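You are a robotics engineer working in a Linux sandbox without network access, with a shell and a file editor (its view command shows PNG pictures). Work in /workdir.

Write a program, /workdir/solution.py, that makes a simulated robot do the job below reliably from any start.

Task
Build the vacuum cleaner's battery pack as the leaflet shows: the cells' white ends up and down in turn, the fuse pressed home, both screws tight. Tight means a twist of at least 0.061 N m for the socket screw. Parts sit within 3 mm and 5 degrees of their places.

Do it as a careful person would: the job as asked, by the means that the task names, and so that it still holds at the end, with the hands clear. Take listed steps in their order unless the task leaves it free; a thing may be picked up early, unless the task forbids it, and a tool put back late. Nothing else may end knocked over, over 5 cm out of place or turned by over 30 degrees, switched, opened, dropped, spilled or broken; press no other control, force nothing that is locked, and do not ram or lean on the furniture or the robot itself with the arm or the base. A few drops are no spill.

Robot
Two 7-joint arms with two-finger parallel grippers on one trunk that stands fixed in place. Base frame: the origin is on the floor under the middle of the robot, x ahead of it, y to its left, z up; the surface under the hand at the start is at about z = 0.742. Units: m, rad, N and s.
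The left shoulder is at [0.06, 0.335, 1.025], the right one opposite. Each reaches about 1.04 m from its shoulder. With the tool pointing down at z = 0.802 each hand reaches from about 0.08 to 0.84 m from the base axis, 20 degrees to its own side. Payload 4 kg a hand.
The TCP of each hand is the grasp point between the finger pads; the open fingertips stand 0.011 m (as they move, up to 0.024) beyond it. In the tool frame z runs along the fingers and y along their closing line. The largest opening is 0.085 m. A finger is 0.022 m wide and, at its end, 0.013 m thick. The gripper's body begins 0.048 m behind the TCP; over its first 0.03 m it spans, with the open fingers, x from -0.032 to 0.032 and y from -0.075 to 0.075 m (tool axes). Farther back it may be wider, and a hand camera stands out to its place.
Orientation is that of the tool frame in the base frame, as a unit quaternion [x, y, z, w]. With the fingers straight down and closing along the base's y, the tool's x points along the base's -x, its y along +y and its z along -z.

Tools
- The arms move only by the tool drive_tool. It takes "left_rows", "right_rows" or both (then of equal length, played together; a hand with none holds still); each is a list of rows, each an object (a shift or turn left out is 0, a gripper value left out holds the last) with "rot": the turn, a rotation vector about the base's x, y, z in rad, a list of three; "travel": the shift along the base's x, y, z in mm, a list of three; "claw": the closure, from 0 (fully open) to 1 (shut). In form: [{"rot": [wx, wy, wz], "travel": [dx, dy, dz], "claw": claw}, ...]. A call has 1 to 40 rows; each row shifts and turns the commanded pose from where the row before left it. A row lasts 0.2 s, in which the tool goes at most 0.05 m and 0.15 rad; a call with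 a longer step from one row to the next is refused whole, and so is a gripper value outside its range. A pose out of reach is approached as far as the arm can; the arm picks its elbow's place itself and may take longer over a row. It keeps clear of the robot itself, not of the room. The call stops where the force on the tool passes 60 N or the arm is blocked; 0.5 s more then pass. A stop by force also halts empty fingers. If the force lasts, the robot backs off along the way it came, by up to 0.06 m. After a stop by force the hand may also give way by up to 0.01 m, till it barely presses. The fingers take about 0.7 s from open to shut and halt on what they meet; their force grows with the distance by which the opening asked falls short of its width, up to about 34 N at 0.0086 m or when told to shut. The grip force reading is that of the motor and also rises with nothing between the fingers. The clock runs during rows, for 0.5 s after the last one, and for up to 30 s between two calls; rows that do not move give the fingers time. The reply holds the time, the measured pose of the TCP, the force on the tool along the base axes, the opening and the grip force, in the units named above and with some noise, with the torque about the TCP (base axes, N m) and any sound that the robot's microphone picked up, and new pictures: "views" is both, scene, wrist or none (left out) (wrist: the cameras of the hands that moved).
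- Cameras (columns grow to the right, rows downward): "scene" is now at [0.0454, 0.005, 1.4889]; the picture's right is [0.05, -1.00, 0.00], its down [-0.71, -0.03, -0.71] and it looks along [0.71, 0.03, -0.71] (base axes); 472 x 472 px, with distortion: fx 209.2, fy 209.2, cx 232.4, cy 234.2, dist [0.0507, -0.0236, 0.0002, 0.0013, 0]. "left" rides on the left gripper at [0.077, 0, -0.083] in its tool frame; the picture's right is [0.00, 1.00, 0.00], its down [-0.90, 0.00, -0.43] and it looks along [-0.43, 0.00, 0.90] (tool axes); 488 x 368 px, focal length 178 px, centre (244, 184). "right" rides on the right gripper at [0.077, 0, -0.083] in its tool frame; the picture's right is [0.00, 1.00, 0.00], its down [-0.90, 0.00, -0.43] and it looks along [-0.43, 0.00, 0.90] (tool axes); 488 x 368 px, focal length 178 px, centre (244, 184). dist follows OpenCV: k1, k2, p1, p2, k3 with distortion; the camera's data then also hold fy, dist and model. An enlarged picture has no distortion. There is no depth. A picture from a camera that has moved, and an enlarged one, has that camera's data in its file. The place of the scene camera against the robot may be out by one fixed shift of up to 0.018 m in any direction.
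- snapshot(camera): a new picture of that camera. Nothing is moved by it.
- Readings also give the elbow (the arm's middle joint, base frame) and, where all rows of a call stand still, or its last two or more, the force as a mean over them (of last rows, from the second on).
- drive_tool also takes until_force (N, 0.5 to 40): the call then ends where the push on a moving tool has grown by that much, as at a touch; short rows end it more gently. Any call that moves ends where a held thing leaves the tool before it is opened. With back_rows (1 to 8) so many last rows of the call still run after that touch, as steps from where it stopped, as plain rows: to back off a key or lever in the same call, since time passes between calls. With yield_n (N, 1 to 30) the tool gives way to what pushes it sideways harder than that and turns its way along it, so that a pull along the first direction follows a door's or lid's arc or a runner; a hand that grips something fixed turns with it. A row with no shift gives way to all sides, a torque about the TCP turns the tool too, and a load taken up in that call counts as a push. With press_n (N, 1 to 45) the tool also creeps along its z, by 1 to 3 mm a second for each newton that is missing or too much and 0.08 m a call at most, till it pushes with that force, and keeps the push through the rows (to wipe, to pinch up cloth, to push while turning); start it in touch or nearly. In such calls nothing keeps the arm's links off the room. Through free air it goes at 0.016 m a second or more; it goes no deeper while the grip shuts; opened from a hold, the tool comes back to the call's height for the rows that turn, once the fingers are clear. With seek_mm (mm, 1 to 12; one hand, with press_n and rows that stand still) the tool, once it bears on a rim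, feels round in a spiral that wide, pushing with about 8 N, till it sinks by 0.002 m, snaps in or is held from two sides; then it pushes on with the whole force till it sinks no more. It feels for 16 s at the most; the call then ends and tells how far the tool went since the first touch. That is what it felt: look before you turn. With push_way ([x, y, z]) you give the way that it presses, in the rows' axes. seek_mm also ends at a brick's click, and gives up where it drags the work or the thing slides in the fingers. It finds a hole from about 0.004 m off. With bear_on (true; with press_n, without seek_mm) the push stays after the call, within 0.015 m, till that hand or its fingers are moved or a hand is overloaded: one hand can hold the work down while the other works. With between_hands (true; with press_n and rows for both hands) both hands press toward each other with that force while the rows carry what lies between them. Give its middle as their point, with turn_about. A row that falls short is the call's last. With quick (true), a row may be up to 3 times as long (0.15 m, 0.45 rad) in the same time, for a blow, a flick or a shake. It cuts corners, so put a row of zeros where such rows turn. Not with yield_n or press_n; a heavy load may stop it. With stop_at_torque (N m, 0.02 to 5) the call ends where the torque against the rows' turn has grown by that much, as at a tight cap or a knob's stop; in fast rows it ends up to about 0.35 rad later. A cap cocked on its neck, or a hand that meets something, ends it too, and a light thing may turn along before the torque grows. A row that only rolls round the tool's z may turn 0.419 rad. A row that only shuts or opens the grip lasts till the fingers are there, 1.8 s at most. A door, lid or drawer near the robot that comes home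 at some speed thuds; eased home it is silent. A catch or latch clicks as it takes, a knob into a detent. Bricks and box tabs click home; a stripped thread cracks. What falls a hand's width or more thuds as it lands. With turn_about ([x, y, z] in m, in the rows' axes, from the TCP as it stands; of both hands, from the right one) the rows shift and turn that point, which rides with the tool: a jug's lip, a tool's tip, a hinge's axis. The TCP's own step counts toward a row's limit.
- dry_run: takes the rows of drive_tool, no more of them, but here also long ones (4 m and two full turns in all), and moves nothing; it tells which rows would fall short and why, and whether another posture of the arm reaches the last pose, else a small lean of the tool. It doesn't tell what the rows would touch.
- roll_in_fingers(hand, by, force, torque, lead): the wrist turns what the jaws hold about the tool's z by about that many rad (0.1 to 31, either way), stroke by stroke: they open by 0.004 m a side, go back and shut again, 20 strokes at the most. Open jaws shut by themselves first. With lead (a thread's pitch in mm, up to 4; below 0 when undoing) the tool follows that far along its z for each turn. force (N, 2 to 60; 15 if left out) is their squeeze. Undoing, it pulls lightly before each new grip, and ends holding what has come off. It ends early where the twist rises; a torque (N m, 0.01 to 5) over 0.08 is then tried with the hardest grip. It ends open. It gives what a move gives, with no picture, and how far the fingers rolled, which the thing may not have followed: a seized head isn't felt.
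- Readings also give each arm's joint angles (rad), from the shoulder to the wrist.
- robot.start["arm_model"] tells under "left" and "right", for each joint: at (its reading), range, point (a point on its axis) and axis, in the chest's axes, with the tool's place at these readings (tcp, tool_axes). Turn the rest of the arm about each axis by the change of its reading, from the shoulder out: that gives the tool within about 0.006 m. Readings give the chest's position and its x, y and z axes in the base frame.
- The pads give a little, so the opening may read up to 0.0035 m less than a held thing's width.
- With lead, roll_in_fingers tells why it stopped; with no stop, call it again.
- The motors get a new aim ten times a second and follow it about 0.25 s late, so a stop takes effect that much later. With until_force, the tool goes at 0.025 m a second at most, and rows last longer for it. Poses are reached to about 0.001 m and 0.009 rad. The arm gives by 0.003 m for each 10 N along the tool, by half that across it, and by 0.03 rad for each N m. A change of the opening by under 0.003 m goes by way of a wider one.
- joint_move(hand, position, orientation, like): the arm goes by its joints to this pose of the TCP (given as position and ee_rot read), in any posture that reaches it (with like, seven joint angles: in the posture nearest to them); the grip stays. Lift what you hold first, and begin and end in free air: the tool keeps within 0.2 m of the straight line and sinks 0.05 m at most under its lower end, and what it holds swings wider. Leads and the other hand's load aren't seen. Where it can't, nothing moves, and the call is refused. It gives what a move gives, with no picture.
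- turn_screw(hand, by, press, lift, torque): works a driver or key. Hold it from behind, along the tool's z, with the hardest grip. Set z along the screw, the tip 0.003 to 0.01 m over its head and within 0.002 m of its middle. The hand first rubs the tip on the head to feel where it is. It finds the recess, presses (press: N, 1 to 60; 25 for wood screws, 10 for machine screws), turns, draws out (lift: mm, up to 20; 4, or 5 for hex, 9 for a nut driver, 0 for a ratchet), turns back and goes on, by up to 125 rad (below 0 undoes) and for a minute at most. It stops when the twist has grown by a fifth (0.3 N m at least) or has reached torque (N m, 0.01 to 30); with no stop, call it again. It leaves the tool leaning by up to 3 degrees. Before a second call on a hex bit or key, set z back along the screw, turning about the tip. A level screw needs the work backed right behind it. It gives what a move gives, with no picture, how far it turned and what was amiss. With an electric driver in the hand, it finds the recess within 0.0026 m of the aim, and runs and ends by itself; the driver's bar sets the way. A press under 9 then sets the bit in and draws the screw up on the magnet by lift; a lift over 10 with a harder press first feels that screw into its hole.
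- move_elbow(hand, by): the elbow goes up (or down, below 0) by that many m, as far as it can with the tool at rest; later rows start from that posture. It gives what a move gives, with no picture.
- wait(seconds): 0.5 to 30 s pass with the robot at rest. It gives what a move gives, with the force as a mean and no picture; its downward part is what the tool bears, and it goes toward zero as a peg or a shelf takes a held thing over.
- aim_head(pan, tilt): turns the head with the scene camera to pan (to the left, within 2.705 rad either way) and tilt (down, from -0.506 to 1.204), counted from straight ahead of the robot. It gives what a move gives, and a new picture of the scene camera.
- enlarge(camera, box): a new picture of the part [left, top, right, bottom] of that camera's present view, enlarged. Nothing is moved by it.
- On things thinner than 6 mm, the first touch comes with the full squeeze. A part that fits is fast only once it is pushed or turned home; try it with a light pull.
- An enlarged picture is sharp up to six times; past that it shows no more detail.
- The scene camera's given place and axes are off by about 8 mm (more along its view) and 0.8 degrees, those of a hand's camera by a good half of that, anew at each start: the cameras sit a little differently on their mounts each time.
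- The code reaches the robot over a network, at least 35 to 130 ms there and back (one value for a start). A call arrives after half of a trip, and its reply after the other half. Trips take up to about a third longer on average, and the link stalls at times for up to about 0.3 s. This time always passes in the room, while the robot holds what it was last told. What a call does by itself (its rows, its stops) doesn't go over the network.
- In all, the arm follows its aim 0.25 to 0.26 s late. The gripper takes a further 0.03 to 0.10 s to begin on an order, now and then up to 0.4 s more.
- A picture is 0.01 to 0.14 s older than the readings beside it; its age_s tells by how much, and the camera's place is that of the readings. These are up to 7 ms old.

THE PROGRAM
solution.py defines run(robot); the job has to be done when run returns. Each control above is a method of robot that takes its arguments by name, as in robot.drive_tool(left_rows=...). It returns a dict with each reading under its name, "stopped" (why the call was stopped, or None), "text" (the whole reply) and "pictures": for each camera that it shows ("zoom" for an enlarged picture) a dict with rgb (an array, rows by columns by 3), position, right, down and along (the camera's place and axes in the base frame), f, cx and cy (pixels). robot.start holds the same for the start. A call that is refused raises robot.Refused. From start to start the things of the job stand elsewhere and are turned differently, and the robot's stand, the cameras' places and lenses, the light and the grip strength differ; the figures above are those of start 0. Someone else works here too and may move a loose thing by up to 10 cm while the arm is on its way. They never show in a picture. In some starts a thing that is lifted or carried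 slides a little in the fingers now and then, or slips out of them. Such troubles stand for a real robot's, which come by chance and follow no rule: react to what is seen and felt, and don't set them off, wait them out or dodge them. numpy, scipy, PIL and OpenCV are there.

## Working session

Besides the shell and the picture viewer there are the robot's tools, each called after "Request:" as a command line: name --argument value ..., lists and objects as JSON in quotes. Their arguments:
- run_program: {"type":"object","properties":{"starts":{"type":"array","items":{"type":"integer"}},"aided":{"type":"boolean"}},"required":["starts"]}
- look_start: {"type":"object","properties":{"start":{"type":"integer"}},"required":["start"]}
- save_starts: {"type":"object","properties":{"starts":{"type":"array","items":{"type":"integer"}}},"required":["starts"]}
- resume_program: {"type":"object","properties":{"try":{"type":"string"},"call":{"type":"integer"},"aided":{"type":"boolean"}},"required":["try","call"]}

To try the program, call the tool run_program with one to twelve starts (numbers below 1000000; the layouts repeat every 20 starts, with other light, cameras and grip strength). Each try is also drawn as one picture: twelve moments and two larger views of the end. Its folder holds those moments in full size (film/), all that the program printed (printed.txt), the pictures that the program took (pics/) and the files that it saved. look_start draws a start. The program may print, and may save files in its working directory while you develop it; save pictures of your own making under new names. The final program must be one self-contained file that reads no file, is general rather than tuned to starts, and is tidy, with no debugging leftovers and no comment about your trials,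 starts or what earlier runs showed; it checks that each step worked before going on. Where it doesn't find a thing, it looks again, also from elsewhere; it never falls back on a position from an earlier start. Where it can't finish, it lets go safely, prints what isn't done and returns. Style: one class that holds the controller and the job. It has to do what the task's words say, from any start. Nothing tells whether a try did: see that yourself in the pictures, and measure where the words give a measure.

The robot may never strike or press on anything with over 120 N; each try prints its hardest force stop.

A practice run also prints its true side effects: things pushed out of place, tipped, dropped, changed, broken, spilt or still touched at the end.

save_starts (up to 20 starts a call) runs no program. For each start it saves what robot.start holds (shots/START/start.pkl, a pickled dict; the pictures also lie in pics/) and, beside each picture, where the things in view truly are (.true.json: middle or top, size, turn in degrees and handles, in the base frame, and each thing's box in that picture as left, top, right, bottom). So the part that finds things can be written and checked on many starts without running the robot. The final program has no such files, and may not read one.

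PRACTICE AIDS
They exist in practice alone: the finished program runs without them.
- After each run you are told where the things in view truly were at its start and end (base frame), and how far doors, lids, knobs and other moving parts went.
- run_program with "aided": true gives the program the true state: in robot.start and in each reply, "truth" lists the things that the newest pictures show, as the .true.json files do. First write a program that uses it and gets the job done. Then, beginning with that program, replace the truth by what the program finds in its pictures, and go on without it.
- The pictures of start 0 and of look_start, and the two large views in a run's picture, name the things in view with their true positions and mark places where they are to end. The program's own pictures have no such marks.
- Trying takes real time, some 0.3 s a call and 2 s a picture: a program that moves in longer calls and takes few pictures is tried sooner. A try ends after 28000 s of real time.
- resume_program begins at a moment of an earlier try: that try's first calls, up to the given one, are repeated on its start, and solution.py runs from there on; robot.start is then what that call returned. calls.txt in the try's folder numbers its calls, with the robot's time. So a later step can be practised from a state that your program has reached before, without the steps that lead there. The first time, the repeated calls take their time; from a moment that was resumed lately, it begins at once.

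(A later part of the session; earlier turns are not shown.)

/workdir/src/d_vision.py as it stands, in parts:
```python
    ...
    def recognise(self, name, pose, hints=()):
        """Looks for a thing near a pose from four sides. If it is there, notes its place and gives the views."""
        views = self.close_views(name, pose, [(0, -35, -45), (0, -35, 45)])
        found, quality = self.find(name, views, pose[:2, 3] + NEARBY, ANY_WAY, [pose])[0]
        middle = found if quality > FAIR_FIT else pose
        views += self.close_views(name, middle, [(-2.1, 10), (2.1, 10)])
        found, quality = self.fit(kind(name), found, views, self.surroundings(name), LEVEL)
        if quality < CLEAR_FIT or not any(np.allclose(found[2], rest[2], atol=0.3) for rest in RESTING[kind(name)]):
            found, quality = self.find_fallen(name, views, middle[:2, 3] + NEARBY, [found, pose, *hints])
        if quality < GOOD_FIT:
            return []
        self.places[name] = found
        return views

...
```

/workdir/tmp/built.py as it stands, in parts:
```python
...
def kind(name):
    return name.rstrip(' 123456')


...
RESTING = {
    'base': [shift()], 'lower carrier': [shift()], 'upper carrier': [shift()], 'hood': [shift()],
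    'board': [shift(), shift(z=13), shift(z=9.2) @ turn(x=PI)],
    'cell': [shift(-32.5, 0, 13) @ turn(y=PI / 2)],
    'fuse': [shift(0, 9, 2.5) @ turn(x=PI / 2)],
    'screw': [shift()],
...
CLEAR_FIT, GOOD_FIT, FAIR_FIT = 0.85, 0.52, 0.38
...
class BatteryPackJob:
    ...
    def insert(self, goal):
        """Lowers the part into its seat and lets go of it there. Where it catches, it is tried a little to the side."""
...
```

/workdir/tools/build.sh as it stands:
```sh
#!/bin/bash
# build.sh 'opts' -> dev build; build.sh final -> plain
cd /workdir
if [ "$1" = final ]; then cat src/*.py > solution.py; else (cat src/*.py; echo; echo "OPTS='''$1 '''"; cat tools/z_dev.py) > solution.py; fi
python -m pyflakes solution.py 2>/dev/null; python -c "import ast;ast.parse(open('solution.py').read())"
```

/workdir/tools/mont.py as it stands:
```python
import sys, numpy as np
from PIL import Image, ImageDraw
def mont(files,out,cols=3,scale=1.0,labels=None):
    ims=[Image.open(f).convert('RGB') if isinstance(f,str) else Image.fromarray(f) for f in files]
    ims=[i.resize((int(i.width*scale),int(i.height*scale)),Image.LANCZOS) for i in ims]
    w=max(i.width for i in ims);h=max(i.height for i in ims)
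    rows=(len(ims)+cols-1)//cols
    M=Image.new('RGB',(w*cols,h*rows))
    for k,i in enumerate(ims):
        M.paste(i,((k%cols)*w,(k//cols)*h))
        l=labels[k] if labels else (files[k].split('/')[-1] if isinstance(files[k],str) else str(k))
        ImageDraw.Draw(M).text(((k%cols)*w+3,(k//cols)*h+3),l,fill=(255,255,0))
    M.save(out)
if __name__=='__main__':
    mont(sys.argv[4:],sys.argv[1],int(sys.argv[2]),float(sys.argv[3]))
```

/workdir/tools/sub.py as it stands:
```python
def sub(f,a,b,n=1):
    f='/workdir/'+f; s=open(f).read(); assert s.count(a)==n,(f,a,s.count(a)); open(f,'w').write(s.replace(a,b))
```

```bash
cd /workdir; cat tools/z_dev.py; cat tmp/w5.py; cat tools/dev.py; cat tools/sub.py
```

```text
# ======== development only ========
import pickle, time, sys, traceback
np.set_printoptions(precision=1, suppress=True, linewidth=200)
TRUE_NAMES={'lower carrier':'lower cell carrier','upper carrier':'upper cell carrier','board':'protection board','hood':'pack hood','base':'pack base','fuse':'pack fuse','screw':'socket screw','driver':'hex screwdriver','cell':'pack cell'}
class Done(BaseException): pass
class Dev(BatteryPackJob):
    def __init__(s, robot):
        super().__init__(robot); s.n=0; s.armed=None; s.rng=np.random.default_rng(); s.f=open('log.txt','w'); s.pics=[]; s.fits=[]; s.truth=[]; s.t0=time.time(); s.opts={}; exec(OPTS,s.opts)
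        if 'variants' in s.opts:
            import os
            for i in range(99):
                try: os.close(os.open(f'/workdir/tmp/lock{i}',os.O_CREAT|os.O_EXCL)); break
                except FileExistsError: pass
            s.opts.update(s.opts['variants'][i%len(s.opts['variants'])]); s.note('VARIANT',i)
        globals()['TRIES']=s.opts.get('tries',3); s.to_drop=list(s.opts.get('drop',[]))
    def note(s,*a):
        print(f'[{s.n} t={s.readings["time_s"]:.0f} r={time.time()-s.t0:.0f}]',*[round(float(x),2) if isinstance(x,float) else x for x in a],file=s.f,flush=True)
    def send(s,control,**kw):
        s.n+=1; L=s.load
        if s.armed is not None and L and control=='drive_tool' and L.hand+'_rows' in kw and 'press_n' not in kw:
            rows=kw[L.hand+'_rows']
            if len(rows)>s.armed:
                k=s.armed; s.armed=None; rows=rows[:k+3]; rows[k]=dict(rows[k],claw=max(0.,1-(L.grasp.width+7)/FULL_OPENING))
                s.readings.update(s.robot.drive_tool(**{L.hand+'_rows':rows})); s.note('DROP',L.name,s.carried()[:3,3])
                control,kw='wait',dict(seconds=2)
            else: s.armed-=len(rows)
        try: r=super().send(control,**kw)
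        except Exception as e: s.note('  EXC',control,sys._getframe(1).f_code.co_name,e); raise
        if 'truth' in r and control=='enlarge':
            t=r['truth']; s.truth+=t['things'] if isinstance(t,dict) else t
        if control=='wait': s.truth=[]
        if control=='turn_screw': s.note('  TURN',r.get('turned'),r['stopped'],r[kw['hand']+'_torque'],r[kw['hand']+'_contact_force'],r[kw['hand']+'_joint angles'][6])
        lines=[l for l in r['text'].split('\n') if not any(l.startswith(k+':') for k in s.readings) and l.strip() and not l.startswith(('chest','head','truth','left_','right_'))]
        if control!='enlarge' and (lines or r['stopped']) and 'as was asked' not in (r['stopped'] or '') and 'amount asked' not in (r['stopped'] or '') or 'heard' in r['text'] or 'sound' in r['text']: s.note('  TEXT',control,r['stopped'],' | '.join(lines)[:400])
        return r
    def develop(s,hand,picture):
        v=super().develop(hand,picture); v.id=len(s.pics)
        s.pics.append(dict(hand=hand,picture=dict(picture,rgb=cv2.imencode('.png',picture['rgb'])[1]),readings={k:x for k,x in s.readings.items() if k not in('pictures','text','truth','arm_model')},errors={h:list(e) for h,e in s.reading_errors.items()}))
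        return v
    def versus(s,shape,pose):
        c=carry(pose,corners(SHAPES[shape])); m=(c.min(0)+c.max(0))/2
        T=[x for x in s.truth if x['name']==TRUE_NAMES.get(shape)]
        if not T: return ''
        x=min(T,key=lambda x:norm(np.array(x['centre'])*1000-s.origin-m)); l=corners(SHAPES[shape]); m=carry(pose,(l.min(0)+l.max(0))/2)
        return f"err {m-(np.array(x['centre'])*1000-s.origin)} foot {c[:,2].min()-x['foot_top_z'][0]*1000+742:.1f} tilt {np.degrees(np.arccos(np.clip(pose[2,2],-1,1))):.1f}/{x['tilt']}"
    def fit(s,shape,pose,views,others,slack,pivot=None,span=8.0):
        P,q=super().fit(shape,pose,views,others,slack,pivot,span); who=sys._getframe(1).f_code.co_name
        if who=='best_fit': who=sys._getframe(2).f_code.co_name
        if who not in('find','rated'):
            ref=pivot if pivot is not None else shift(*carry(pose,SHAPES[shape][0].corners.mean(0))); D=inv(ref)@P@inv(pose)@ref
            s.note('  fit',len(s.fits),who,shape,f'q={q:.2f}','d',D[:3,3],np.degrees(Rotation.from_matrix(D[:3,:3]).as_rotvec()),s.versus(shape,P))
            s.fits.append(dict(who=who,shape=shape,pose=pose,views=[v.id for v in views],places=dict(s.places),slack=slack,pivot=pivot,span=span,result=P,q=q,truth=list(s.truth),mounts=dict(s.mounts)))
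        return P,q
    def find(s,name,views,area,*a):
        r=super().find(name,views,area,*a); s.note('  find',name,[round(float(q),2) for _,q in r[:4]],r[0][0][:3,3],s.versus(kind(name),r[0][0]) if len(views)==2 else ''); return r
    def plan(s,name,*a,**k):
        p=super().plan(name,*a,**k)
        s.note('  plan',name,p.cost,*([p.pick.hand,p.pick.index,p.put.hand,p.put.index] if p.cost<1e9 else []),a[2:]); return p
    def feel(s,hand,goal,force=8,step=5):
        r=super().feel(hand,goal,force,step); d=step_between(goal,s.pose(hand))[0]
        if r or step<4: s.note('  feel',sys._getframe(1).f_code.co_name,r,d,s.readings[hand+'_contact_force'])
        return r
    def height_over(s,goal):
        h=super().height_over(goal)
        if h!=getattr(s,'lasth',0): s.note('  over',h,s.readings[s.load.hand+'_contact_force'])
        s.lasth=h; return h
    def set_aside(s,name): s.note('ASIDE',name); return super().set_aside(name)
    def recover(s):
        s.note('RECOVER',s.tried)
        try: return super().recover()
        except Exception as e:
            s.note('SETBACK(recover)',e)
            if not isinstance(e,Setback): traceback.print_exc(file=s.f)
            raise
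    def step(s,action,name):
        if name in s.opts.get('skip',[]) or action in s.opts.get('skip',[]): return
        s.note('STEP',action,name)
        try:
            if action=='install' and name in s.opts.get('dry',[]):
                seat=s.places['base']@shift(z=64); s.bring_over(s.fetch(name,[seat@w for w in ways(PLACINGS.get(kind(name),1))]),120); s.set_aside(name)
            else: getattr(BatteryPackJob,action)(s,name)
        except Exception as e:
            s.note('SETBACK',e)
            if not isinstance(e,Setback): traceback.print_exc(file=s.f)
            raise
        finally: s.save()
        if (action,name)==s.opts.get('last'): raise Done
    def survey(s,name): s.step('survey',name)
    def install(s,name): s.step('install',name)
    def tighten(s,name): s.step('tighten',name)
    def stow(s,name): s.step('stow',name)
    def press(s,hand,point,force):
        h=super().press(hand,point,force); s.note('  press',h); return h
    def grip(s,name,option):
        try: super().grip(name,option)
        finally: s.note('  grip',name,option.hand,option.index,s.opening(option.hand),s.readings[option.hand+'_contact_force'])
        if name in s.to_drop: s.to_drop.remove(name); s.armed=int(s.rng.integers(*s.opts.get('rows',(6,26))))
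    def find_fallen(s,name,views,area,hints):
        t=time.time(); P,q=BatteryPackJob.find_fallen(s,name,views,area,hints)
        s.note('  fallen',len(s.fits),name,f'q={q:.2f}',P[:3,3],P[2,:3]*10,s.versus(kind(name),P),f'{time.time()-t:.0f}s')
        s.fits.append(dict(who='fallen',shape=kind(name),name=name,pose=P,area=area,hints=hints,views=[v.id for v in views],places=dict(s.places),result=P,q=q,truth=list(s.truth),mounts=dict(s.mounts)))
        return P,q
    def dry(s,name):
        if name=='driver':
            s.bring_over(s.fetch(name,[shift(*carry(s.places['base'],[75,0,113]))@w for w in ways(8)],3),125); s.armed=None; return BatteryPackJob.stow(s,name)
        height={'hood':10,'lower carrier':4,'fuse':77,'screw':91,'cell':6}.get(kind(name),64)
        seat=s.places['base']@shift(z=height)
        if name in CELLS[3:]: seat=seat@shift(z=65)@turn(x=PI)
        s.bring_over(s.fetch(name,[seat@w for w in ways(PLACINGS.get(kind(name),1))],93 if name=='hood' else 30),120); s.armed=None
        if kind(name)=='cell': s.insert_in_tray(name)
        else: s.set_aside(name)
    def insert_in_tray(s,name): s.set_aside(name)
    def cycles(s):
        well=True
        for name in s.opts['cycle']:
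            if time.time()-s.t0>s.opts['limit']: break
            if name=='+none': continue
            if name.startswith('+'): s.attempt(s.install,name[1:]); s.done.add(('install',name[1:])); continue
            if s.load: s.attempt(s.withdraw)
            s.to_drop=[name]; s.note('CYCLE',name); well=True; s.tried=None; s.failures.clear()
            for k in range(4):
                try:
                    if not well: s.recover()
                    s.dry(name); well=True; break
                except Exception as e:
                    well=False; s.armed=None; s.note('SETBACK',e)
                    if not isinstance(e,Setback): traceback.print_exc(file=s.f)
                    if 'nowhere' in str(e) or time.time()-s.t0>s.opts['limit']+400: break
            s.note('RESULT',name,'ok' if well else 'FAILED',k,'undropped' if s.to_drop else ''); s.save()
            if not well:
                s.attempt(s.free_hands); s.opts['cycle'][:]=[n if n!=name else '+none' for n in s.opts['cycle']]
    def state(s,tag):
        h=s.load.hand; s.note('  S',tag,'tip',s.carried()[:3,3]-np.r_[s.head,0],f'roll {s.roll(h):.2f}',s.readings[h+'_contact_force'],s.readings[h+'_torque'][2])
    def aim(s,name,nudge,height):
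        super().aim(name,nudge,height); s.head=s.places[name][:2,3]; x=''
        for e in s.truth:
            c=np.array(e['centre'])*1000-s.origin
            if e['name']=='socket screw' and norm(c[:2]-s.head)<20: x=f" screw {c[:2]-s.head} top {e['foot_top_z'][1]*1000-742:.0f} est {s.places[name][2,3]+21:.1f}"+x
            if e['name']=='pack hood': x+=f" hood {e['foot_top_z'][1]*1000-742:.0f}/{e['tilt']}"
        s.state('aim'+x)
    def stroke(s,angle):
        if angle>1: s.state('down')
        r=super().stroke(angle); s.state(f'stroke {r}'); return r
    def draw_out(s,height): super().draw_out(height); s.state('out')
    def save(s): pickle.dump(dict(pics=s.pics,fits=s.fits,hues=s.hues,places=s.places,clutter=getattr(s,'clutter',None)),open('log.pkl','wb'))
def run(robot):
    j=Dev(robot)
    try:
        if 'cycle' in j.opts: j.survey('work area'); j.cycles(); raise Done
        j.run()
        while j.opts.get('persist') and (left:=[x for x in STEPS if x not in j.done]): j.note('GIVEN UP',left[0]); j.done.add(left[0]); j.tried=None; j.run()
        if 'after' in j.opts: exec(open(j.opts['after']).read(),globals(),dict(j=j))
    except Done: pass
    except Exception: traceback.print_exc(); traceback.print_exc(file=j.f)
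    j.note('END'); j.save(); print('calls',j.n,'pictures',len(j.pics),'sim',j.readings['time_s'],'real',round(time.time()-j.t0))
from w1 import *
for n in map(int,sys.argv[1:]):
    j,V,L=world(n,tags=['hood','board','pack hood','protection board'])
    for name in ('hood','board'):
        views=V.get(name) or V[NAMES[name]]; t=time.time()
        start=j.places[name]; 
        if name=='hood': keep=j.places.pop('board')
        else: j.places['board']=start=keep
        seq=[views,[]]; j.close_views=lambda *a: list(seq.pop(0))
        called=[]; ff=BatteryPackJob.find_fallen
        j.find_fallen=lambda *a:(called.append(1),ff(j,*a))[1]
        ok=j.recognise(name,shift(5,4)@start)
        print(n,name,bool(ok),'fallen' if called else 'level',versus(name,j.places[name],TRUTH[n]['things'][NAMES[name]]),round(time.time()-t),flush=True)
        if name=='hood': j.places['board']=keep
"""Offline harness: the job's vision on logged pictures."""
import os; os.environ["OMP_NUM_THREADS"]=os.environ["OPENBLAS_NUM_THREADS"]="1"
import pickle,sys,glob,time,numpy as np,cv2
sys.path.insert(0,'/workdir/tools')
from mont import mont
np.set_printoptions(precision=2,suppress=True,linewidth=200)
src=''.join(open(f).read() for f in sorted(glob.glob('/workdir/src/*.py')))
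open('/workdir/tmp/built.py','w').write(src)
exec(compile(src,'/workdir/tmp/built.py','exec'))
TRUTH=pickle.load(open('/workdir/tmp/truth.pkl','rb'))
NAMES={'lower carrier':'lower cell carrier','upper carrier':'upper cell carrier','board':'protection board','hood':'pack hood','base':'pack base','fuse':'pack fuse','screw':'socket screw','driver':'hex screwdriver','cell':'pack cell'}
def load(n,upto=None,tags=None):
    L=pickle.load(open(f'/workdir/data/{n}.pkl','rb'))
    j=BatteryPackJob(SimpleNamespace(start=L[0][2])); V={}
    V['start']=[j.develop(h,L[0][2]['pictures'][h]) for h in HANDS]
    for v,h in zip(V['start'],HANDS): v.rgb=L[0][2]['pictures'][h]['rgb']
    for t,h,r in L[1:upto]:
        if tags and t not in tags: continue
        j.readings=r; v=j.develop(h,r['pictures']['zoom']); v.rgb=r['pictures']['zoom']['rgb']; V.setdefault(t,[]).append(v)
    return j,V,L
def true(n,name,k=0):
    t=TRUTH[n]['things'][NAMES[name]][k]; c=np.array(t['centre'])*1000-[0,0,742]; return c,np.radians(t['yaw']),t
def true_base(n):
    c=true(n,'base')[0]; return shift(c[0],c[1]-7,0)@turn(z=-PI/2)
PCOL=dict(mat=(90,120,160),dark=(0,0,0),light=(255,255,255),green=(0,170,0),blue=(0,0,255),tan=(200,150,100),yellow=(255,255,0),red=(255,0,0),orange=(255,128,0))
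def painted(v):
    o=sum(v.paints[p][...,None]*np.array(c,np.float32) for p,c in PCOL.items())+(1-sum(v.paints[p] for p in PCOL))[...,None]*np.array([255,0,255])
    return o.clip(0,255).astype(np.uint8)
def mounted(n,upto=None,tags=None):
    j,V,L=load(n,upto,tags); j.mounts=dict(pickle.load(open('/workdir/tmp/mounts.pkl','rb'))[n]); j.places['base']=true_base(n); j.map_corner=true_base(n)[:2,3]+[-150,-470]; return j,V,L
def overlay(j,v,shape,pose,others=[],scale=2,crop=False,img=None):
    im=cv2.resize(v.rgb if img is None else img,None,fx=scale,fy=scale,interpolation=cv2.INTER_CUBIC)
    p,o,a,b=j.outline(v,placed(SHAPES[shape],pose),others+v.hands)
    if len(p):
        off,cl,_,px=j.edges(v,p,o,a,b,.8); uv=(j.project(v,p)+.5)*scale-.5
        for q,f,c,x in zip(uv,off,cl,px): cv2.circle(im,tuple(np.round(q*16).astype(int)),14,(0,255,0) if c>.5 and abs(f)<.4+.8*x else (255,0,255),-1,cv2.LINE_AA,4)
        if crop:
            c=(uv.min(0)+uv.max(0))/2; r=max(np.ptp(uv,axis=0)/[1.33,1])*.6+10; im=cv2.warpAffine(im,np.array([[184/r,0,244-c[0]*184/r],[0,184/r,184-c[1]*184/r]]),(488,368),flags=cv2.INTER_AREA)
    return im
def wire(j,v,solids,scale=1):
    im=cv2.resize(v.rgb,None,fx=scale,fy=scale)
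    for b in solids:
        for q in (j.project(v,b.points)+.5)*scale-.5:
            if abs(q).max()<3000: cv2.circle(im,tuple(np.round(q*16).astype(int)),10,(0,255,0),-1,cv2.LINE_AA,4)
    return im
FLAT=[10,10,.05,.001,.001,.3]
def true_pose(n,name,k=0):
    c,yaw,t=true(n,name,k)
    if name=='base': return true_base(n)
    if name=='fuse': return shift(c[0],c[1],2.5)@turn(z=yaw)@turn(x=PI/2)@shift(z=-9)
    if name=='cell': return shift(*c)@turn(z=yaw+PI/2)@turn(y=PI/2)@shift(z=-32.5)
    return shift(c[0],c[1],8 if name=='driver' else 0)@turn(z=yaw)
def world(n,tags=['survey']):
    j,V,L=mounted(n,tags=tags); j.places['jig']=j.places['base']; j.area=WORK_AREA+j.places['base'][:2,3]
    for sh in ['hood','board','upper carrier','lower carrier','fuse','driver']: j.places[sh]=true_pose(n,sh)
    j.places['stand']=shift(z=-8)@j.places['driver']; j.places['driver']=j.places['driver']@turn(z=PI/8)
    for k in range(6): j.places[f'cell {k+1}']=true_pose(n,'cell',k)
    for k in range(2): j.places[f'screw {k+1}']=true_pose(n,'screw',k)
    return j,V,L
class Log:
    """A run's log.pkl: views and fits, offline."""
    def __init__(s,run):
        s.dir=glob.glob(f'/workdir/runs/{run}*')[0] if not os.path.isdir(f'/workdir/runs/{run}') else f'/workdir/runs/{run}'
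        s.L=pickle.load(open(s.dir+'/log.pkl','rb')); s.fits=s.L['fits']; s.pics=s.L['pics']
        s.j=j=BatteryPackJob(SimpleNamespace(start=s.pics[0]['readings'])); j.hues={h:x.copy() for h,x in s.L['hues'].items()}
        j.places=dict(s.L['places']); j.clutter=s.L['clutter']; j.mounts=dict(s.fits[-1]['mounts']); j.area=WORK_AREA+j.places['base'][:2,3]
    def rgb(s,i): return cv2.imdecode(s.pics[i]['picture']['rgb'],1)
    def view(s,i):
        p=s.pics[i]; s.j.readings=p['readings']; s.j.reading_errors=p['errors']; rgb=s.rgb(i)
        v=s.j.develop(p['hand'],dict(p['picture'],rgb=rgb)); v.rgb=rgb; v.id=i; return v
    def setup(s,k):
        f=s.fits[k]; s.j.places=dict(f['places']); s.j.mounts=dict(f['mounts']); V=[s.view(i) for i in f['views']]
        me=[n for n,p in f['places'].items() if kind(n)==f['shape'] and np.allclose(p,f['pose'])]
        return f,V,s.j.surroundings(*me)
    def show(s,k,crop=False,pose=None):
        f,V,O=s.setup(k); return [overlay(s.j,v,f['shape'],f['result'] if pose is None else pose,O,scale=2 if crop else 1,crop=crop) for v in V]
def sub(f,a,b,n=1):
    f='/workdir/'+f; s=open(f).read(); assert s.count(a)==n,(f,a,s.count(a)); open(f,'w').write(s.replace(a,b))
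```

```bash
cd /workdir; python - <<'E'
import sys; sys.path.insert(0,'tools')
from sub import sub
sub('src/d_vision.py',"if quality < CLEAR_FIT or not any(np.allclose(found[2], rest[2], atol=0.3) for rest in RESTING[kind(name)]):","if quality < CLEAR_FIT or found[2, :3] @ RESTING[kind(name)][0][2, :3] < 0.9:")
E
cd tmp; (timeout 550 python w5.py 0 13 6 > w5a.txt 2>&1 &) ; timeout 550 python w5.py 15 4 19 11 > w5b.txt 2>&1; sleep 5; cat w5a.txt w5b.txt
```

```text
0 hood True level err [-0.15  0.52 -0.48] foot -0.0/0 top 89.0/89 tilt 0.1/0 12
0 board True fallen err [ 0.11 -0.21 -1.51] foot -0.9/0 top 20.3/27 tilt 8.7/9 28
13 hood True level err [-0.53 -0.41 -0.48] foot -0.0/0 top 89.0/89 tilt 0.0/0 11
13 board True fallen err [-0.81 -0.74 -0.91] foot -0.7/0 top 21.1/28 tilt 15.2/15 35
6 hood True level err [-0.21 -0.72 -0.47] foot 0.0/0 top 89.0/89 tilt 0.0/0 11
6 board True fallen err [0.33 0.12 0.41] foot -0.4/-2 top 9.2/10 tilt 180.0/179 29
15 hood True level err [-0.64  0.03 -0.5 ] foot -0.0/0 top 89.0/89 tilt 0.0/0 13
15 board True fallen err [-1.02 -0.85  0.64] foot -0.2/0 top 21.7/27 tilt 9.6/9 31
4 hood True fallen err [-0.63 -0.43 -1.45] foot -2.7/0 top 89.7/89 tilt 1.2/0 58
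4 board True fallen err [ 0.14 -0.78 -2.67] foot -1.2/0 top 21.7/32 tilt 16.2/18 32
19 hood True level err [ 0.24 -0.13 -0.49] foot -0.0/0 top 89.0/89 tilt 0.0/0 10
19 board True fallen err [-0.6   0.16 -0.69] foot -0.2/0 top 22.6/24 tilt 8.0/9 29
11 hood True level err [-0.23 -0.41 -0.5 ] foot -0.0/0 top 89.0/89 tilt 0.0/0 10
11 board True level err [ 0.18 -0.14 -0.25] foot 12.9/13 top 22.6/23 tilt 0.0/0 12
```

```bash
cd /workdir; rm -f tmp/lock*; tools/build.sh "limit=2300
variants=[dict(cycle=['hood','lower carrier','upper carrier','hood','upper carrier','lower carrier','board','hood']),
dict(cycle=['+hood','+screw 1','driver','driver','screw 2','driver','screw 2','driver']),
dict(cycle=['cell 1','fuse','cell 2','fuse','cell 3','cell 4','fuse']),
dict(cycle=['hood','board','hood','upper carrier','hood','board','lower carrier'])]"
```

```text
(no output)
```

Request:
run_program --starts '[1,2,3,5]' --aided true

```text
start 1: the program ran to its end; ended at 1119 s after 591 calls; force stops 0; side effects: none; picture: runs/024_start1/film.png
truly, at the start (base frame, m): lower cell carrier middle [0.646, 0.372, 0.748], turned -33.0 degrees; pack cell middle [0.49, -0.138, 0.755], turned -81.0 degrees; pack cell middle [0.495, -0.17, 0.755], turned -81.0 degrees; pack cell middle [0.5, -0.203, 0.755], turned -81.0 degrees; pack cell middle [0.505, -0.235, 0.755], turned -81.0 degrees; pack cell middle [0.51, -0.268, 0.755], turned -81.0 degrees; pack cell middle [0.516, -0.301, 0.755], turned -81.0 degrees; upper cell carrier middle [0.46, 0.29, 0.75], turned 94.0 degrees; protection board middle [0.639, 0.174, 0.747], turned 84.0 degrees; pack hood middle [0.723, 0.201, 0.787], turned 78.0 degrees; pack fuse middle [0.63, -0.052, 0.744], turned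 -121.0 degrees; new cell tray middle [0.503, -0.219, 0.747], turned -81.0 degrees; pack base middle [0.545, 0.012, 0.79], turned -90.0 degrees; hex screwdriver middle [0.67, -0.263, 0.823], turned -78.0 degrees; screw block middle [0.655, -0.145, 0.748], turned -90.0 degrees; board rest middle [0.6, 0.245, 0.748], turned -90.0 degrees
truly, at the end (base frame, m): lower cell carrier middle [0.646, 0.372, 0.748], turned -33.0 degrees; pack cell middle [0.554, 0.316, 0.774], turned 102.0 degrees; pack cell middle [0.734, -0.18, 0.774], turned -1.0 degrees; pack cell middle [0.5, -0.203, 0.755], turned -81.0 degrees; pack cell middle [0.6, -0.164, 0.774], turned -158.0 degrees; pack cell middle [0.54, 0.18, 0.774], turned 1.0 degrees; pack cell middle [0.516, -0.301, 0.755], turned -81.0 degrees; upper cell carrier middle [0.46, 0.29, 0.75], turned 94.0 degrees; protection board middle [0.639, 0.174, 0.747], turned 85.0 degrees; pack hood middle [0.723, 0.201, 0.787], turned 78.0 degrees; pack fuse middle [0.464, 0.0, 0.744], turned 0.0 degrees; socket screw middle [0.643, -0.015, 0.752], turned 109.0 degrees; socket screw middle [0.466, 0.111, 0.752], turned -21.0 degrees; pack base middle [0.545, 0.011, 0.79], turned -90.0 degrees; fuse block middle [0.665, 0.045, 0.747], turned -90.0 degrees; new cell tray middle [0.503, -0.219, 0.747], turned -81.0 degrees
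calls 583 pictures 96 sim 1119.4 real 1412

start 2: the program ran to its end; ended at 1379 s after 452 calls; force stops 0; side effects: none; picture: runs/024_start2/film.png
truly, at the start (base frame, m): lower cell carrier middle [0.356, -0.003, 0.748], turned -47.0 degrees; pack cell middle [0.378, -0.151, 0.755], turned -96.0 degrees; pack cell middle [0.375, -0.184, 0.755], turned -96.0 degrees; pack cell middle [0.372, -0.217, 0.755], turned -96.0 degrees; pack cell middle [0.368, -0.249, 0.755], turned -96.0 degrees; pack cell middle [0.365, -0.282, 0.755], turned -96.0 degrees; pack cell middle [0.361, -0.315, 0.755], turned -96.0 degrees; upper cell carrier middle [0.352, 0.144, 0.75], turned -108.0 degrees; protection board middle [0.582, -0.042, 0.747], turned 137.0 degrees; pack hood middle [0.579, 0.196, 0.787], turned -72.0 degrees; pack fuse middle [0.585, 0.346, 0.744], turned -95.0 degrees; socket screw middle [0.49, 0.031, 0.752], turned 172.0 degrees; hex screwdriver middle [0.639, -0.142, 0.823], turned -78.0 degrees; pack base middle [0.445, 0.012, 0.79], turned -90.0 degrees; screw block middle [0.555, -0.145, 0.748], turned -90.0 degrees; new cell tray middle [0.37, -0.233, 0.747], turned -96.0 degrees
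truly, at the end (base frame, m): lower cell carrier middle [0.44, 0.331, 0.748], turned 90.0 degrees; pack cell middle [0.378, -0.151, 0.755], turned -96.0 degrees; pack cell middle [0.375, -0.184, 0.755], turned -96.0 degrees; pack cell middle [0.372, -0.217, 0.755], turned -96.0 degrees; pack cell middle [0.368, -0.249, 0.755], turned -96.0 degrees; pack cell middle [0.365, -0.282, 0.755], turned -96.0 degrees; pack cell middle [0.361, -0.315, 0.755], turned -96.0 degrees; upper cell carrier middle [0.666, 0.211, 0.75], turned -90.0 degrees; protection board middle [0.551, -0.014, 0.753], turned -57.0 degrees; pack hood middle [0.574, 0.18, 0.762], turned -90.0 degrees; pack fuse middle [0.585, 0.346, 0.744], turned -95.0 degrees; socket screw middle [0.492, 0.017, 0.745], turned -2.0 degrees; socket screw middle [0.646, 0.059, 0.752], turned -172.0 degrees; hex screwdriver middle [0.639, -0.142, 0.823], turned -78.0 degrees; pack base middle [0.451, 0.011, 0.794], turned -90.0 degrees; fuse block middle [0.565, 0.045, 0.747], turned -90.0 degrees
calls 448 pictures 96 sim 1379.0 real 2125

start 3: the program ran to its end; ended at 939 s after 480 calls; force stops 0; side effects: none; picture: runs/024_start3/film.png
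truly, at the start (base frame, m): lower cell carrier middle [0.394, 0.405, 0.748], turned -131.0 degrees; pack cell middle [0.432, -0.083, 0.755], turned -101.0 degrees; pack cell middle [0.426, -0.116, 0.755], turned -101.0 degrees; pack cell middle [0.42, -0.148, 0.755], turned -101.0 degrees; pack cell middle [0.414, -0.181, 0.755], turned -101.0 degrees; pack cell middle [0.408, -0.213, 0.755], turned -101.0 degrees; pack cell middle [0.402, -0.246, 0.755], turned -101.0 degrees; upper cell carrier middle [0.374, 0.108, 0.75], turned 83.0 degrees; protection board middle [0.382, 0.286, 0.747], turned 10.0 degrees; pack hood middle [0.559, 0.437, 0.787], turned 95.0 degrees; pack fuse middle [0.66, 0.137, 0.744], turned -127.0 degrees; socket screw middle [0.606, 0.008, 0.752], turned -33.0 degrees; socket screw middle [0.546, 0.092, 0.752], turned -80.0 degrees; board rest middle [0.5, 0.345, 0.748], turned -90.0 degrees; fuse block middle [0.565, 0.145, 0.747], turned -90.0 degrees; pack base middle [0.445, 0.112, 0.79], turned -90.0 degrees
truly, at the end (base frame, m): lower cell carrier middle [0.394, 0.405, 0.748], turned -131.0 degrees; pack cell middle [0.432, -0.083, 0.755], turned -101.0 degrees; pack cell middle [0.426, -0.116, 0.755], turned -101.0 degrees; pack cell middle [0.42, -0.148, 0.755], turned -101.0 degrees; pack cell middle [0.414, -0.181, 0.755], turned -101.0 degrees; pack cell middle [0.408, -0.213, 0.755], turned -101.0 degrees; pack cell middle [0.402, -0.246, 0.755], turned -101.0 degrees; upper cell carrier middle [0.379, 0.112, 0.75], turned 91.0 degrees; protection board middle [0.382, 0.286, 0.747], turned 10.0 degrees; pack hood middle [0.445, 0.104, 0.797], turned 90.0 degrees; pack fuse middle [0.66, 0.137, 0.744], turned -127.0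 degrees; socket screw middle [0.445, 0.179, 0.841], turned -1.0 degrees; socket screw middle [0.649, 0.011, 0.752], turned -72.0 degrees; hex screwdriver middle [0.604, -0.125, 0.822], turned -132.0 degrees; screwdriver stand middle [0.604, -0.123, 0.765], turned -89.0 degrees; screw block middle [0.555, -0.045, 0.748], turned -90.0 degrees
calls 478 pictures 91 sim 939.0 real 1407

start 5: the program ran to its end; ended at 840 s after 373 calls; force stops 0; side effects: none; picture: runs/024_start5/film.png
truly, at the start (base frame, m): lower cell carrier middle [0.311, 0.131, 0.748], turned -114.0 degrees; pack cell middle [0.358, -0.192, 0.755], turned -93.0 degrees; pack cell middle [0.357, -0.225, 0.755], turned -93.0 degrees; pack cell middle [0.355, -0.258, 0.755], turned -93.0 degrees; pack cell middle [0.354, -0.291, 0.755], turned -93.0 degrees; pack cell middle [0.352, -0.324, 0.755], turned -93.0 degrees; pack cell middle [0.351, -0.357, 0.755], turned -93.0 degrees; upper cell carrier middle [0.341, 0.288, 0.75], turned -46.0 degrees; protection board middle [0.404, 0.184, 0.747], turned 164.0 degrees; pack hood middle [0.525, 0.222, 0.787], turned 96.0 degrees; pack fuse middle [0.458, 0.107, 0.744], turned -99.0 degrees; socket screw middle [0.276, -0.287, 0.752], turned -158.0 degrees; hex screwdriver middle [0.558, -0.253, 0.823], turned -99.0 degrees; pack base middle [0.395, 0.012, 0.79], turned -90.0 degrees; fuse block middle [0.515, 0.045, 0.747], turned -90.0 degrees; screwdriver stand middle [0.558, -0.255, 0.765], turned -99.0 degrees
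truly, at the end (base frame, m): lower cell carrier middle [0.343, 0.177, 0.748], turned -180.0 degrees; pack cell middle [0.358, -0.192, 0.755], turned -93.0 degrees; pack cell middle [0.357, -0.225, 0.755], turned -93.0 degrees; pack cell middle [0.355, -0.258, 0.755], turned -93.0 degrees; pack cell middle [0.354, -0.291, 0.755], turned -93.0 degrees; pack cell middle [0.352, -0.324, 0.755], turned -93.0 degrees; pack cell middle [0.351, -0.357, 0.755], turned -93.0 degrees; upper cell carrier middle [0.39, 0.314, 0.75], turned -90.0 degrees; protection board middle [0.556, -0.014, 0.747], turned -135.0 degrees; pack hood middle [0.602, 0.286, 0.787], turned -89.0 degrees; pack fuse middle [0.452, 0.001, 0.744], turned -7.0 degrees; socket screw middle [0.276, -0.287, 0.752], turned -158.0 degrees; board rest middle [0.45, 0.245, 0.748], turned -90.0 degrees; pack base middle [0.395, 0.012, 0.79], turned -90.0 degrees; fuse block middle [0.515, 0.045, 0.747], turned -90.0 degrees; hex screwdriver middle [0.558, -0.253, 0.823], turned -99.0 degrees
calls 369 pictures 63 sim 839.6 real 1215
```

```bash
cd /workdir; cat tmp/brief.py; for s in 1 3 5; do echo "=== $s"; grep -E "VARIANT|CYCLE|DROP|fallen|RESULT|SETBACK|EXC|Trace|Error|grip|plan|ASIDE" runs/024_start$s/log.txt | cut -c1-210; done
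```

```text
import sys,re
last=None; out=[]
for l in open(f'/workdir/runs/{sys.argv[1]}/log.txt'):
    l=l.rstrip(); m=re.search(r'^\[(\d+) .*fit \d+ (\w+) ([a-z ]+) q=(\S+)',l)
    if m and m[2] in('measure_hold','pick','find_base'):
        key=(m[1],m[2],m[3])
        if last and last[0]==key:
            if float(m[4])>last[1]: out[-1]=l; last=(key,float(m[4]))
            continue
        last=(key,float(m[4]))
    else: last=None
    out.append(l)
for l in out:
    if not re.search(sys.argv[2] if len(sys.argv)>2 else 'XXX',l): print(re.sub(r' +',' ',re.sub(r' t=\d+ r=\d+','',l))[:150])
=== 1
[0 t=0 r=0] VARIANT 2
[45 t=153 r=415] CYCLE cell 1
[45 t=153 r=415]   plan cell 1 28.22 right 7 left 13 ()
[53 t=197 r=446]   grip cell 1 right 7 17.6 [-0.3, -0.7, 0.1]
[55 t=201 r=450] DROP cell 1 [536.1 -85.2 185.6]
[55 t=204 r=452]   EXC wait drive the cell 1 has slipped out of the right hand
[55 t=204 r=452] SETBACK the cell 1 has slipped out of the right hand
[71 t=232 r=494]   fallen 7 cell 1 q=0.91 [ 576.7 -128.3    7.4] [-9.6 -1.4  2.4] err [ 0.4 -0.3 -0.7] foot -0.2 tilt 75.9/76 10s
[71 t=232 r=494]   plan cell 1 29.69 right 8 left 13 ()
[82 t=259 r=516]   grip cell 1 right 8 18.3 [0.3, 0.5, -0.3]
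[98 t=279 r=542]   grip cell 1 left 13 18.2 [-0.1, 0.3, -0.2]
[106 t=290 r=557] ASIDE cell 1
[106 t=290 r=558]   plan cell 1 0.35 left 13 left 13 ()
[110 t=300 r=568] RESULT cell 1 ok 1 
[110 t=300 r=568] CYCLE fuse
[110 t=300 r=568]   plan fuse 26.74 right 12 right 12 ()
[125 t=318 r=586]   grip fuse right 12 18.9 [-0.2, -0.2, -0.1]
[128 t=323 r=594] DROP fuse [632.7 -47.  183.6]
[128 t=326 r=596]   EXC wait drive the fuse has slipped out of the right hand
[128 t=326 r=596] SETBACK the fuse has slipped out of the right hand
[144 t=352 r=627]   plan fuse 66.59 right 40 right 40 ()
[144 t=352 r=628]   plan fuse 66.59 right 40 right 40 ('hood',)
[144 t=352 r=630]   plan fuse 66.59 right 40 right 40 ('board',)
[144 t=352 r=631]   plan fuse 66.59 right 40 right 40 ('upper carrier',)
[144 t=352 r=631]   plan fuse 17.4 right 42 right 42 ()
[156 t=377 r=650]   grip fuse right 40 19.2 [-0.9, 0.2, 1.7]
[163 t=391 r=667] ASIDE fuse
[163 t=391 r=668]   plan fuse 15.09 right 40 right 40 ()
[164 t=404 r=681]   EXC drive_tool drive the fuse has slipped out of the right hand
[164 t=404 r=681] SETBACK the fuse has slipped out of the right hand
[180 t=432 r=707]   plan fuse 18.07 right 26 right 26 ()
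[192 t=449 r=724]   grip fuse right 26 19.0 [0.1, -0.4, 1.5]
[199 t=461 r=741] ASIDE fuse
[199 t=461 r=743]   plan fuse 7.89 right 26 right 26 ()
[203 t=476 r=760] RESULT fuse ok 2 
[203 t=476 r=760] CYCLE cell 2
[203 t=476 r=760]   plan cell 2 27.76 right 1 left 14 ()
[210 t=487 r=771]   grip cell 2 right 1 17.6 [0.4, 0.2, 1.2]
[212 t=493 r=778] DROP cell 2 [619.1  27.3 218.2]
[212 t=496 r=780]   EXC wait drive the cell 2 has slipped out of the right hand
[212 t=496 r=780] SETBACK the cell 2 has slipped out of the right hand
[229 t=528 r=821]   fallen 26 cell 2 q=0.91 [512.6 146.9   9.6] [-9.9  1.1 -0.1] err [-0.1 -0.3  0.2] foot 0.9 tilt 90.7/90 8s
[229 t=528 r=821]   plan cell 2 26.76 left 1 right 14 ()
[241 t=550 r=839]   grip cell 2 left 1 18.6 [-0.3, 0.0, -0.8]
[254 t=566 r=858]   grip cell 2 right 14 18.0 [0.5, -1.1, 0.0]
[262 t=575 r=871] ASIDE cell 2
[262 t=575 r=871]   plan cell 2 1.51 right 14 right 14 ()
[266 t=586 r=882] RESULT cell 2 ok 1 
[266 t=586 r=882] CYCLE fuse
[266 t=586 r=883]   plan fuse 18.29 right 26 right 26 ()
[280 t=602 r=895]   grip fuse right 26 18.5 [-0.1, 0.2, 0.6]
[282 t=608 r=902] DROP fuse [644.7 -22.4 209.4]
[282 t=611 r=903]   EXC wait drive the fuse has slipped out of the right hand
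[282 t=611 r=903] SETBACK the fuse has slipped out of the right hand
[299 t=647 r=939]   plan fuse 23.49 right 12 right 12 ()
[311 t=667 r=955]   grip fuse right 12 18.6 [-0.3, -0.6, 1.0]
[318 t=680 r=971] ASIDE fuse
[318 t=680 r=973]   plan fuse 9.75 right 12 right 12 ()
[322 t=694 r=988] RESULT fuse ok 1 
[322 t=694 r=988] CYCLE cell 3
[322 t=694 r=988]   plan cell 3 28.18 right 7 left 13 ()
[335 t=710 r=1000]   grip cell 3 right 7 17.6 [-0.2, 0.6, 0.1]
[346 t=725 r=1018]   grip cell 3 left 13 18.1 [0.0, -0.2, 0.9]
[350 t=736 r=1028] DROP cell 3 [604.5   7.3 149.4]
[350 t=738 r=1030]   EXC wait drive the cell 3 has slipped out of the left hand
[350 t=738 r=1030] SETBACK the cell 3 has slipped out of the left hand
[366 t=768 r=1057]   plan cell 3 144.75 left 7 right 13 ()
[366 t=768 r=1058]   plan cell 3 144.75 left 7 right 13 ('hood',)
[366 t=768 r=1058]   plan cell 3 144.75 left 7 right 13 ('board',)
[366 t=768 r=1059]   plan cell 3 144.75 left 7 right 13 ('upper carrier',)
[366 t=768 r=1060]   plan cell 3 6.93 left 3 left 3 ()
[366 t=768 r=1060] ASIDE cell 3
[366 t=768 r=1060]   plan cell 3 6.93 left 3 left 3 ()
[379 t=789 r=1075]   grip cell 3 left 3 17.8 [-0.8, -0.4, 0.4]
[384 t=801 r=1085]   plan cell 3 28.44 left 7 right 13 ()
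[396 t=814 r=1096]   grip cell 3 left 7 17.8 [0.4, -0.5, 0.2]
[413 t=837 r=1117]   grip cell 3 right 13 17.6 [-0.1, 0.2, -0.3]
[421 t=850 r=1132] ASIDE cell 3
[421 t=850 r=1132]   plan cell 3 2.23 right 13 right 13 ()
[425 t=861 r=1141] RESULT cell 3 ok 1 
[425 t=861 r=1142] CYCLE cell 4
[425 t=861 r=1142]   plan cell 4 27.79 right 1 left 14 ()
[440 t=877 r=1153]   grip cell 4 right 1 17.2 [0.0, 0.0, 0.5]
[442 t=882 r=1156] DROP cell 4 [552.9 -78.3 208.9]
[442 t=884 r=1157]   EXC wait drive the cell 4 has slipped out of the right hand
[442 t=884 r=1157] SETBACK the cell 4 has slipped out of the right hand
[458 t=913 r=1192]   fallen 43 cell 4 q=0.95 [571.  -83.8  19. ] [-9.8  0.9 -1.8] err [0.  0.3 0.2] foot -1.4 tilt 100.4/98 10s
[458 t=913 r=1192]   plan cell 4 27.81 right 0 left 14 ()
[472 t=939 r=1210]   grip cell 4 right 0 18.0 [0.3, 0.1, 0.4]
[486 t=956 r=1234]   grip cell 4 left 14 17.5 [0.1, -0.5, -0.5]
[494 t=969 r=1253] ASIDE cell 4
[494 t=969 r=1254]   plan cell 4 0.21 left 14 left 14 ()
[498 t=978 r=1264] RESULT cell 4 ok 1 
[498 t=978 r=1264] CYCLE fuse
[498 t=978 r=1264]   plan fuse 18.29 right 26 right 26 ()
[512 t=997 r=1281]   grip fuse right 26 18.8 [-0.4, -0.6, 1.0]
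[514 t=1004 r=1289] DROP fuse [650.9 -26.3 209.9]
[514 t=1006 r=1292]   EXC wait drive the fuse has slipped out of the right hand
[514 t=1006 r=1292] SETBACK the fuse has slipped out of the right hand
[530 t=1034 r=1321]   plan fuse 37.18 right 1 left 58 ()
[540 t=1051 r=1335]   grip fuse right 1 18.8 [0.0, 0.1, 0.1]
[557 t=1074 r=1363]   grip fuse left 58 4.9 [0.3, 0.7, -0.2]
[565 t=1089 r=1381] ASIDE fuse
[565 t=1089 r=1383]   plan fuse 35.57 left 58 right 0 ()
[576 t=1105 r=1399]   grip fuse right 0 18.7 [-0.1, 0.7, 0.1]
[583 t=1119 r=1412] RESULT fuse ok 1 
=== 3
[0 t=0 r=0] VARIANT 1
[45 t=157 r=423]   plan hood -0.31 left 1 left 1 ()
[55 t=200 r=451]   grip hood left 1 40.0 [-0.5, -0.8, 0.4]
[80 t=232 r=506]   plan screw 1 7.71 right 30 right 30 ()
[91 t=250 r=522]   grip screw 1 right 30 8.2 [0.4, -0.1, 0.0]
[112 t=274 r=570] CYCLE driver
[112 t=274 r=570]   plan driver -0.35 right 4 right 4 ()
[125 t=291 r=588]   grip driver right 4 23.1 [-0.4, 0.7, 0.8]
[143 t=327 r=638]   plan driver -0.02 right 4 right 4 ()
[158 t=356 r=677] RESULT driver ok 0 
[158 t=356 r=677] CYCLE driver
[158 t=356 r=677]   plan driver -0.49 right 2 right 2 ()
[166 t=368 r=687]   grip driver right 2 24.1 [0.0, -0.2, -0.6]
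[184 t=399 r=730]   plan driver -0.24 right 2 right 2 ()
[195 t=424 r=765] RESULT driver ok 0 
[195 t=424 r=765] CYCLE screw 2
[195 t=424 r=767]   plan screw 2 6.17 right 50 right 50 ()
[204 t=441 r=782]   grip screw 2 right 50 8.1 [0.3, -0.4, 0.2]
[210 t=449 r=795] ASIDE screw 2
[210 t=449 r=797]   plan screw 2 3.07 right 50 right 50 ()
[214 t=460 r=810] RESULT screw 2 ok 0 
[214 t=460 r=810] CYCLE driver
[214 t=460 r=810]   plan driver -0.49 right 2 right 2 ()
[225 t=474 r=823]   grip driver right 2 23.7 [1.5, -0.4, 0.9]
[231 t=482 r=836] DROP driver [445.9  29.3 124.2]
[231 t=484 r=847]   EXC wait drive the driver has slipped out of the right hand
[231 t=484 r=847] SETBACK the driver has slipped out of the right hand
[247 t=517 r=941]   fallen 60 driver q=0.84 [429.1 -72.8  14.1] [-10.   -0.3  -0.2] err [-0.9 -0.8  0.6] foot 4.5 tilt 91.2/90 43s
[247 t=517 r=942]   plan driver 37.99 right 18 left 9 ()
[262 t=569 r=976]   grip driver right 18 23.5 [0.7, 0.2, 0.5]
[281 t=593 r=1007]   grip driver left 9 23.5 [0.6, 0.0, -0.4]
[302 t=629 r=1051]   plan driver 40.65 left 9 right 18 ()
[320 t=657 r=1079]   grip driver right 18 23.4 [0.6, 0.5, 0.3]
[338 t=685 r=1109] RESULT driver ok 1 
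[338 t=685 r=1109] CYCLE screw 2
[338 t=685 r=1110]   plan screw 2 5.78 right 50 right 50 ()
[353 t=706 r=1127]   grip screw 2 right 50 7.9 [0.7, 0.1, 0.4]
[359 t=714 r=1139] DROP screw 2 [443.2 104.4 120.2]
[359 t=716 r=1141]   EXC wait drive the screw 2 has slipped out of the right hand
[359 t=716 r=1141] SETBACK the screw 2 has slipped out of the right hand
[376 t=748 r=1169]   fallen 89 screw 2 q=0.91 [533.4 163.1   2.4] [-9.9  0.   1.3] err [-0.3 -0.7  0.7] foot 3.0 tilt 82.5/82 5s
[376 t=748 r=1175]   plan screw 2 inf ()
[376 t=748 r=1180]   plan screw 2 inf ('board',)
[376 t=748 r=1187]   plan screw 2 inf ('upper carrier',)
[376 t=748 r=1188]   plan screw 2 35.32 left 72 left 72 ()
[376 t=748 r=1188] ASIDE screw 2
[376 t=748 r=1188]   plan screw 2 35.32 left 72 left 72 ()
[389 t=788 r=1212]   grip screw 2 left 72 21.3 [-0.1, -1.1, -0.2]
[394 t=801 r=1231]   plan screw 2 36.05 left 61 right 5 ()
[405 t=819 r=1249]   grip screw 2 left 61 4.1 [0.2, -0.2, -0.1]
[419 t=837 r=1274]   grip screw 2 right 5 7.8 [0.6, 0.3, 1.3]
[427 t=852 r=1296] ASIDE screw 2
[427 t=852 r=1298]   plan screw 2 4.84 right 5 right 5 ()
[431 t=862 r=1311] RESULT screw 2 ok 1 
[431 t=862 r=1311] CYCLE driver
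[431 t=862 r=1312]   plan driver -0.49 right 2 right 2 ()
[444 t=877 r=1326]   grip driver right 2 23.0 [0.1, 0.0, -0.2]
[462 t=908 r=1371]   plan driver -0.24 right 2 right 2 ()
[478 t=939 r=1407] RESULT driver ok 0 
=== 5
[0 t=0 r=0] VARIANT 3
[45 t=152 r=416] CYCLE hood
[45 t=152 r=417]   plan hood -0.38 left 1 left 1 ()
[57 t=195 r=445]   grip hood left 1 40.1 [-0.6, -0.1, 3.1]
[59 t=198 r=449] DROP hood [490.9 112.5 179.7]
[59 t=201 r=451]   EXC wait drive the hood has slipped out of the left hand
[59 t=201 r=451] SETBACK the hood has slipped out of the left hand
[75 t=238 r=540]   fallen 7 hood q=0.90 [568.6 258.5  -0. ] [-0. -0. 10.] err [-0.4  0.5 -0.5] foot -0.0 tilt 0.0/0 48s
[75 t=238 r=541]   plan hood 2.09 left 0 left 0 ()
[89 t=285 r=573]   grip hood left 0 39.9 [0.6, 0.1, 0.3]
[96 t=296 r=593] ASIDE hood
[96 t=296 r=595]   plan hood 1.06 left 0 left 0 ()
[100 t=307 r=608] RESULT hood ok 1 
[100 t=307 r=608] CYCLE board
[100 t=307 r=608]   plan board 129.67 left 0 left 0 ()
[100 t=307 r=608]   plan board 129.67 left 0 left 0 ('hood',)
[100 t=307 r=608]   plan board 129.67 left 0 left 0 ('upper carrier',)
[100 t=307 r=609]   plan board 129.58 left 0 left 0 ()
[114 t=326 r=626]   grip board left 0 12.0 [0.3, 0.0, -0.5]
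[116 t=331 r=632] DROP board [428.8  80.5 177.6]
[116 t=333 r=634]   EXC wait drive the board has slipped out of the left hand
[116 t=333 r=634] SETBACK the board has slipped out of the left hand
[132 t=373 r=699]   fallen 12 board q=0.94 [416.1 144.7   9.2] [  0.   0. -10.] err [ 0.1 -0.3  0.4] foot 1.6 tilt 180.0/179 20s
[132 t=373 r=699]   plan board 32.51 left 35 right 4 ()
[144 t=410 r=727]   grip board left 35 23.8 [-0.1, -0.4, 0.5]
[157 t=429 r=753]   grip board right 4 11.7 [-0.7, 0.1, 0.5]
[165 t=445 r=777] ASIDE board
[165 t=445 r=778]   plan board 3.68 right 4 right 4 ()
[169 t=458 r=794] RESULT board ok 1 
[169 t=458 r=794] CYCLE hood
[169 t=458 r=795]   plan hood -0.26 left 0 left 0 ()
[181 t=474 r=810]   grip hood left 0 39.8 [-0.1, -0.1, -0.4]
[187 t=482 r=821] ASIDE hood
[187 t=482 r=824]   plan hood -0.32 left 0 left 0 ()
[191 t=493 r=837] RESULT hood ok 0 
[191 t=493 r=837] CYCLE upper carrier
[191 t=493 r=837]   plan upper carrier 3.3 left 0 left 0 ()
[201 t=506 r=850]   grip upper carrier left 0 24.7 [-0.6, 0.3, -0.3]
[207 t=513 r=863] ASIDE upper carrier
[207 t=513 r=865]   plan upper carrier 0.84 left 0 left 0 ()
[211 t=526 r=880] RESULT upper carrier ok 0 
[211 t=526 r=880] CYCLE hood
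[211 t=526 r=881]   plan hood -0.26 left 0 left 0 ()
[223 t=541 r=894]   grip hood left 0 39.5 [0.3, -0.2, 1.3]
[229 t=549 r=905] ASIDE hood
[229 t=549 r=908]   plan hood -0.32 left 0 left 0 ()
[233 t=560 r=921] RESULT hood ok 0 
[233 t=560 r=921] CYCLE board
[233 t=560 r=921]   plan board 3.24 right 0 right 0 ()
[247 t=575 r=935]   grip board right 0 11.9 [0.9, 0.5, 0.9]
[250 t=584 r=946] DROP board [480.6 -25.6 178.6]
[250 t=586 r=948]   EXC wait drive the board has slipped out of the right hand
[250 t=586 r=948] SETBACK the board has slipped out of the right hand
[267 t=631 r=1016]   fallen 30 board q=0.99 [483.2 -16.9  10.6] [  0.9   0.3 -10. ] err [-0.1  0.4 -0.1] foot 3.6 tilt 174.5/175 20s
[267 t=631 r=1016]   plan board 32.93 right 18 left 1 ()
[281 t=675 r=1047]   grip board right 18 24.0 [0.2, 0.9, 0.2]
[297 t=698 r=1072]   grip board left 1 12.0 [1.5, 0.0, 0.1]
[305 t=712 r=1088] ASIDE board
[305 t=712 r=1089]   plan board 1.84 left 1 left 1 ()
[310 t=723 r=1098] RESULT board ok 1 
[310 t=723 r=1098] CYCLE lower carrier
[310 t=723 r=1099]   plan lower carrier 2.74 left 1 left 1 ()
[324 t=743 r=1113]   grip lower carrier left 1 25.0 [0.1, -0.5, -0.5]
[327 t=748 r=1118] DROP lower carrier [407.9  48.  180.6]
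[327 t=750 r=1119]   EXC wait drive the lower carrier has slipped out of the left hand
[327 t=750 r=1119] SETBACK the lower carrier has slipped out of the left hand
[343 t=784 r=1166]   fallen 36 lower carrier q=0.79 [325.8 106.3  -0.1] [ 0.  0. 10.] err [-0.2  0.3  0.4] foot -0.1 tilt 0.0/0 17s
[343 t=784 r=1167]   plan lower carrier 5.62 left 20 left 20 ()
[358 t=817 r=1187]   grip lower carrier left 20 24.9 [-0.5, -0.3, 0.5]
[365 t=827 r=1200] ASIDE lower carrier
[365 t=827 r=1203]   plan lower carrier 3.0 left 20 left 20 ()
[369 t=840 r=1215] RESULT lower carrier ok 1 
```

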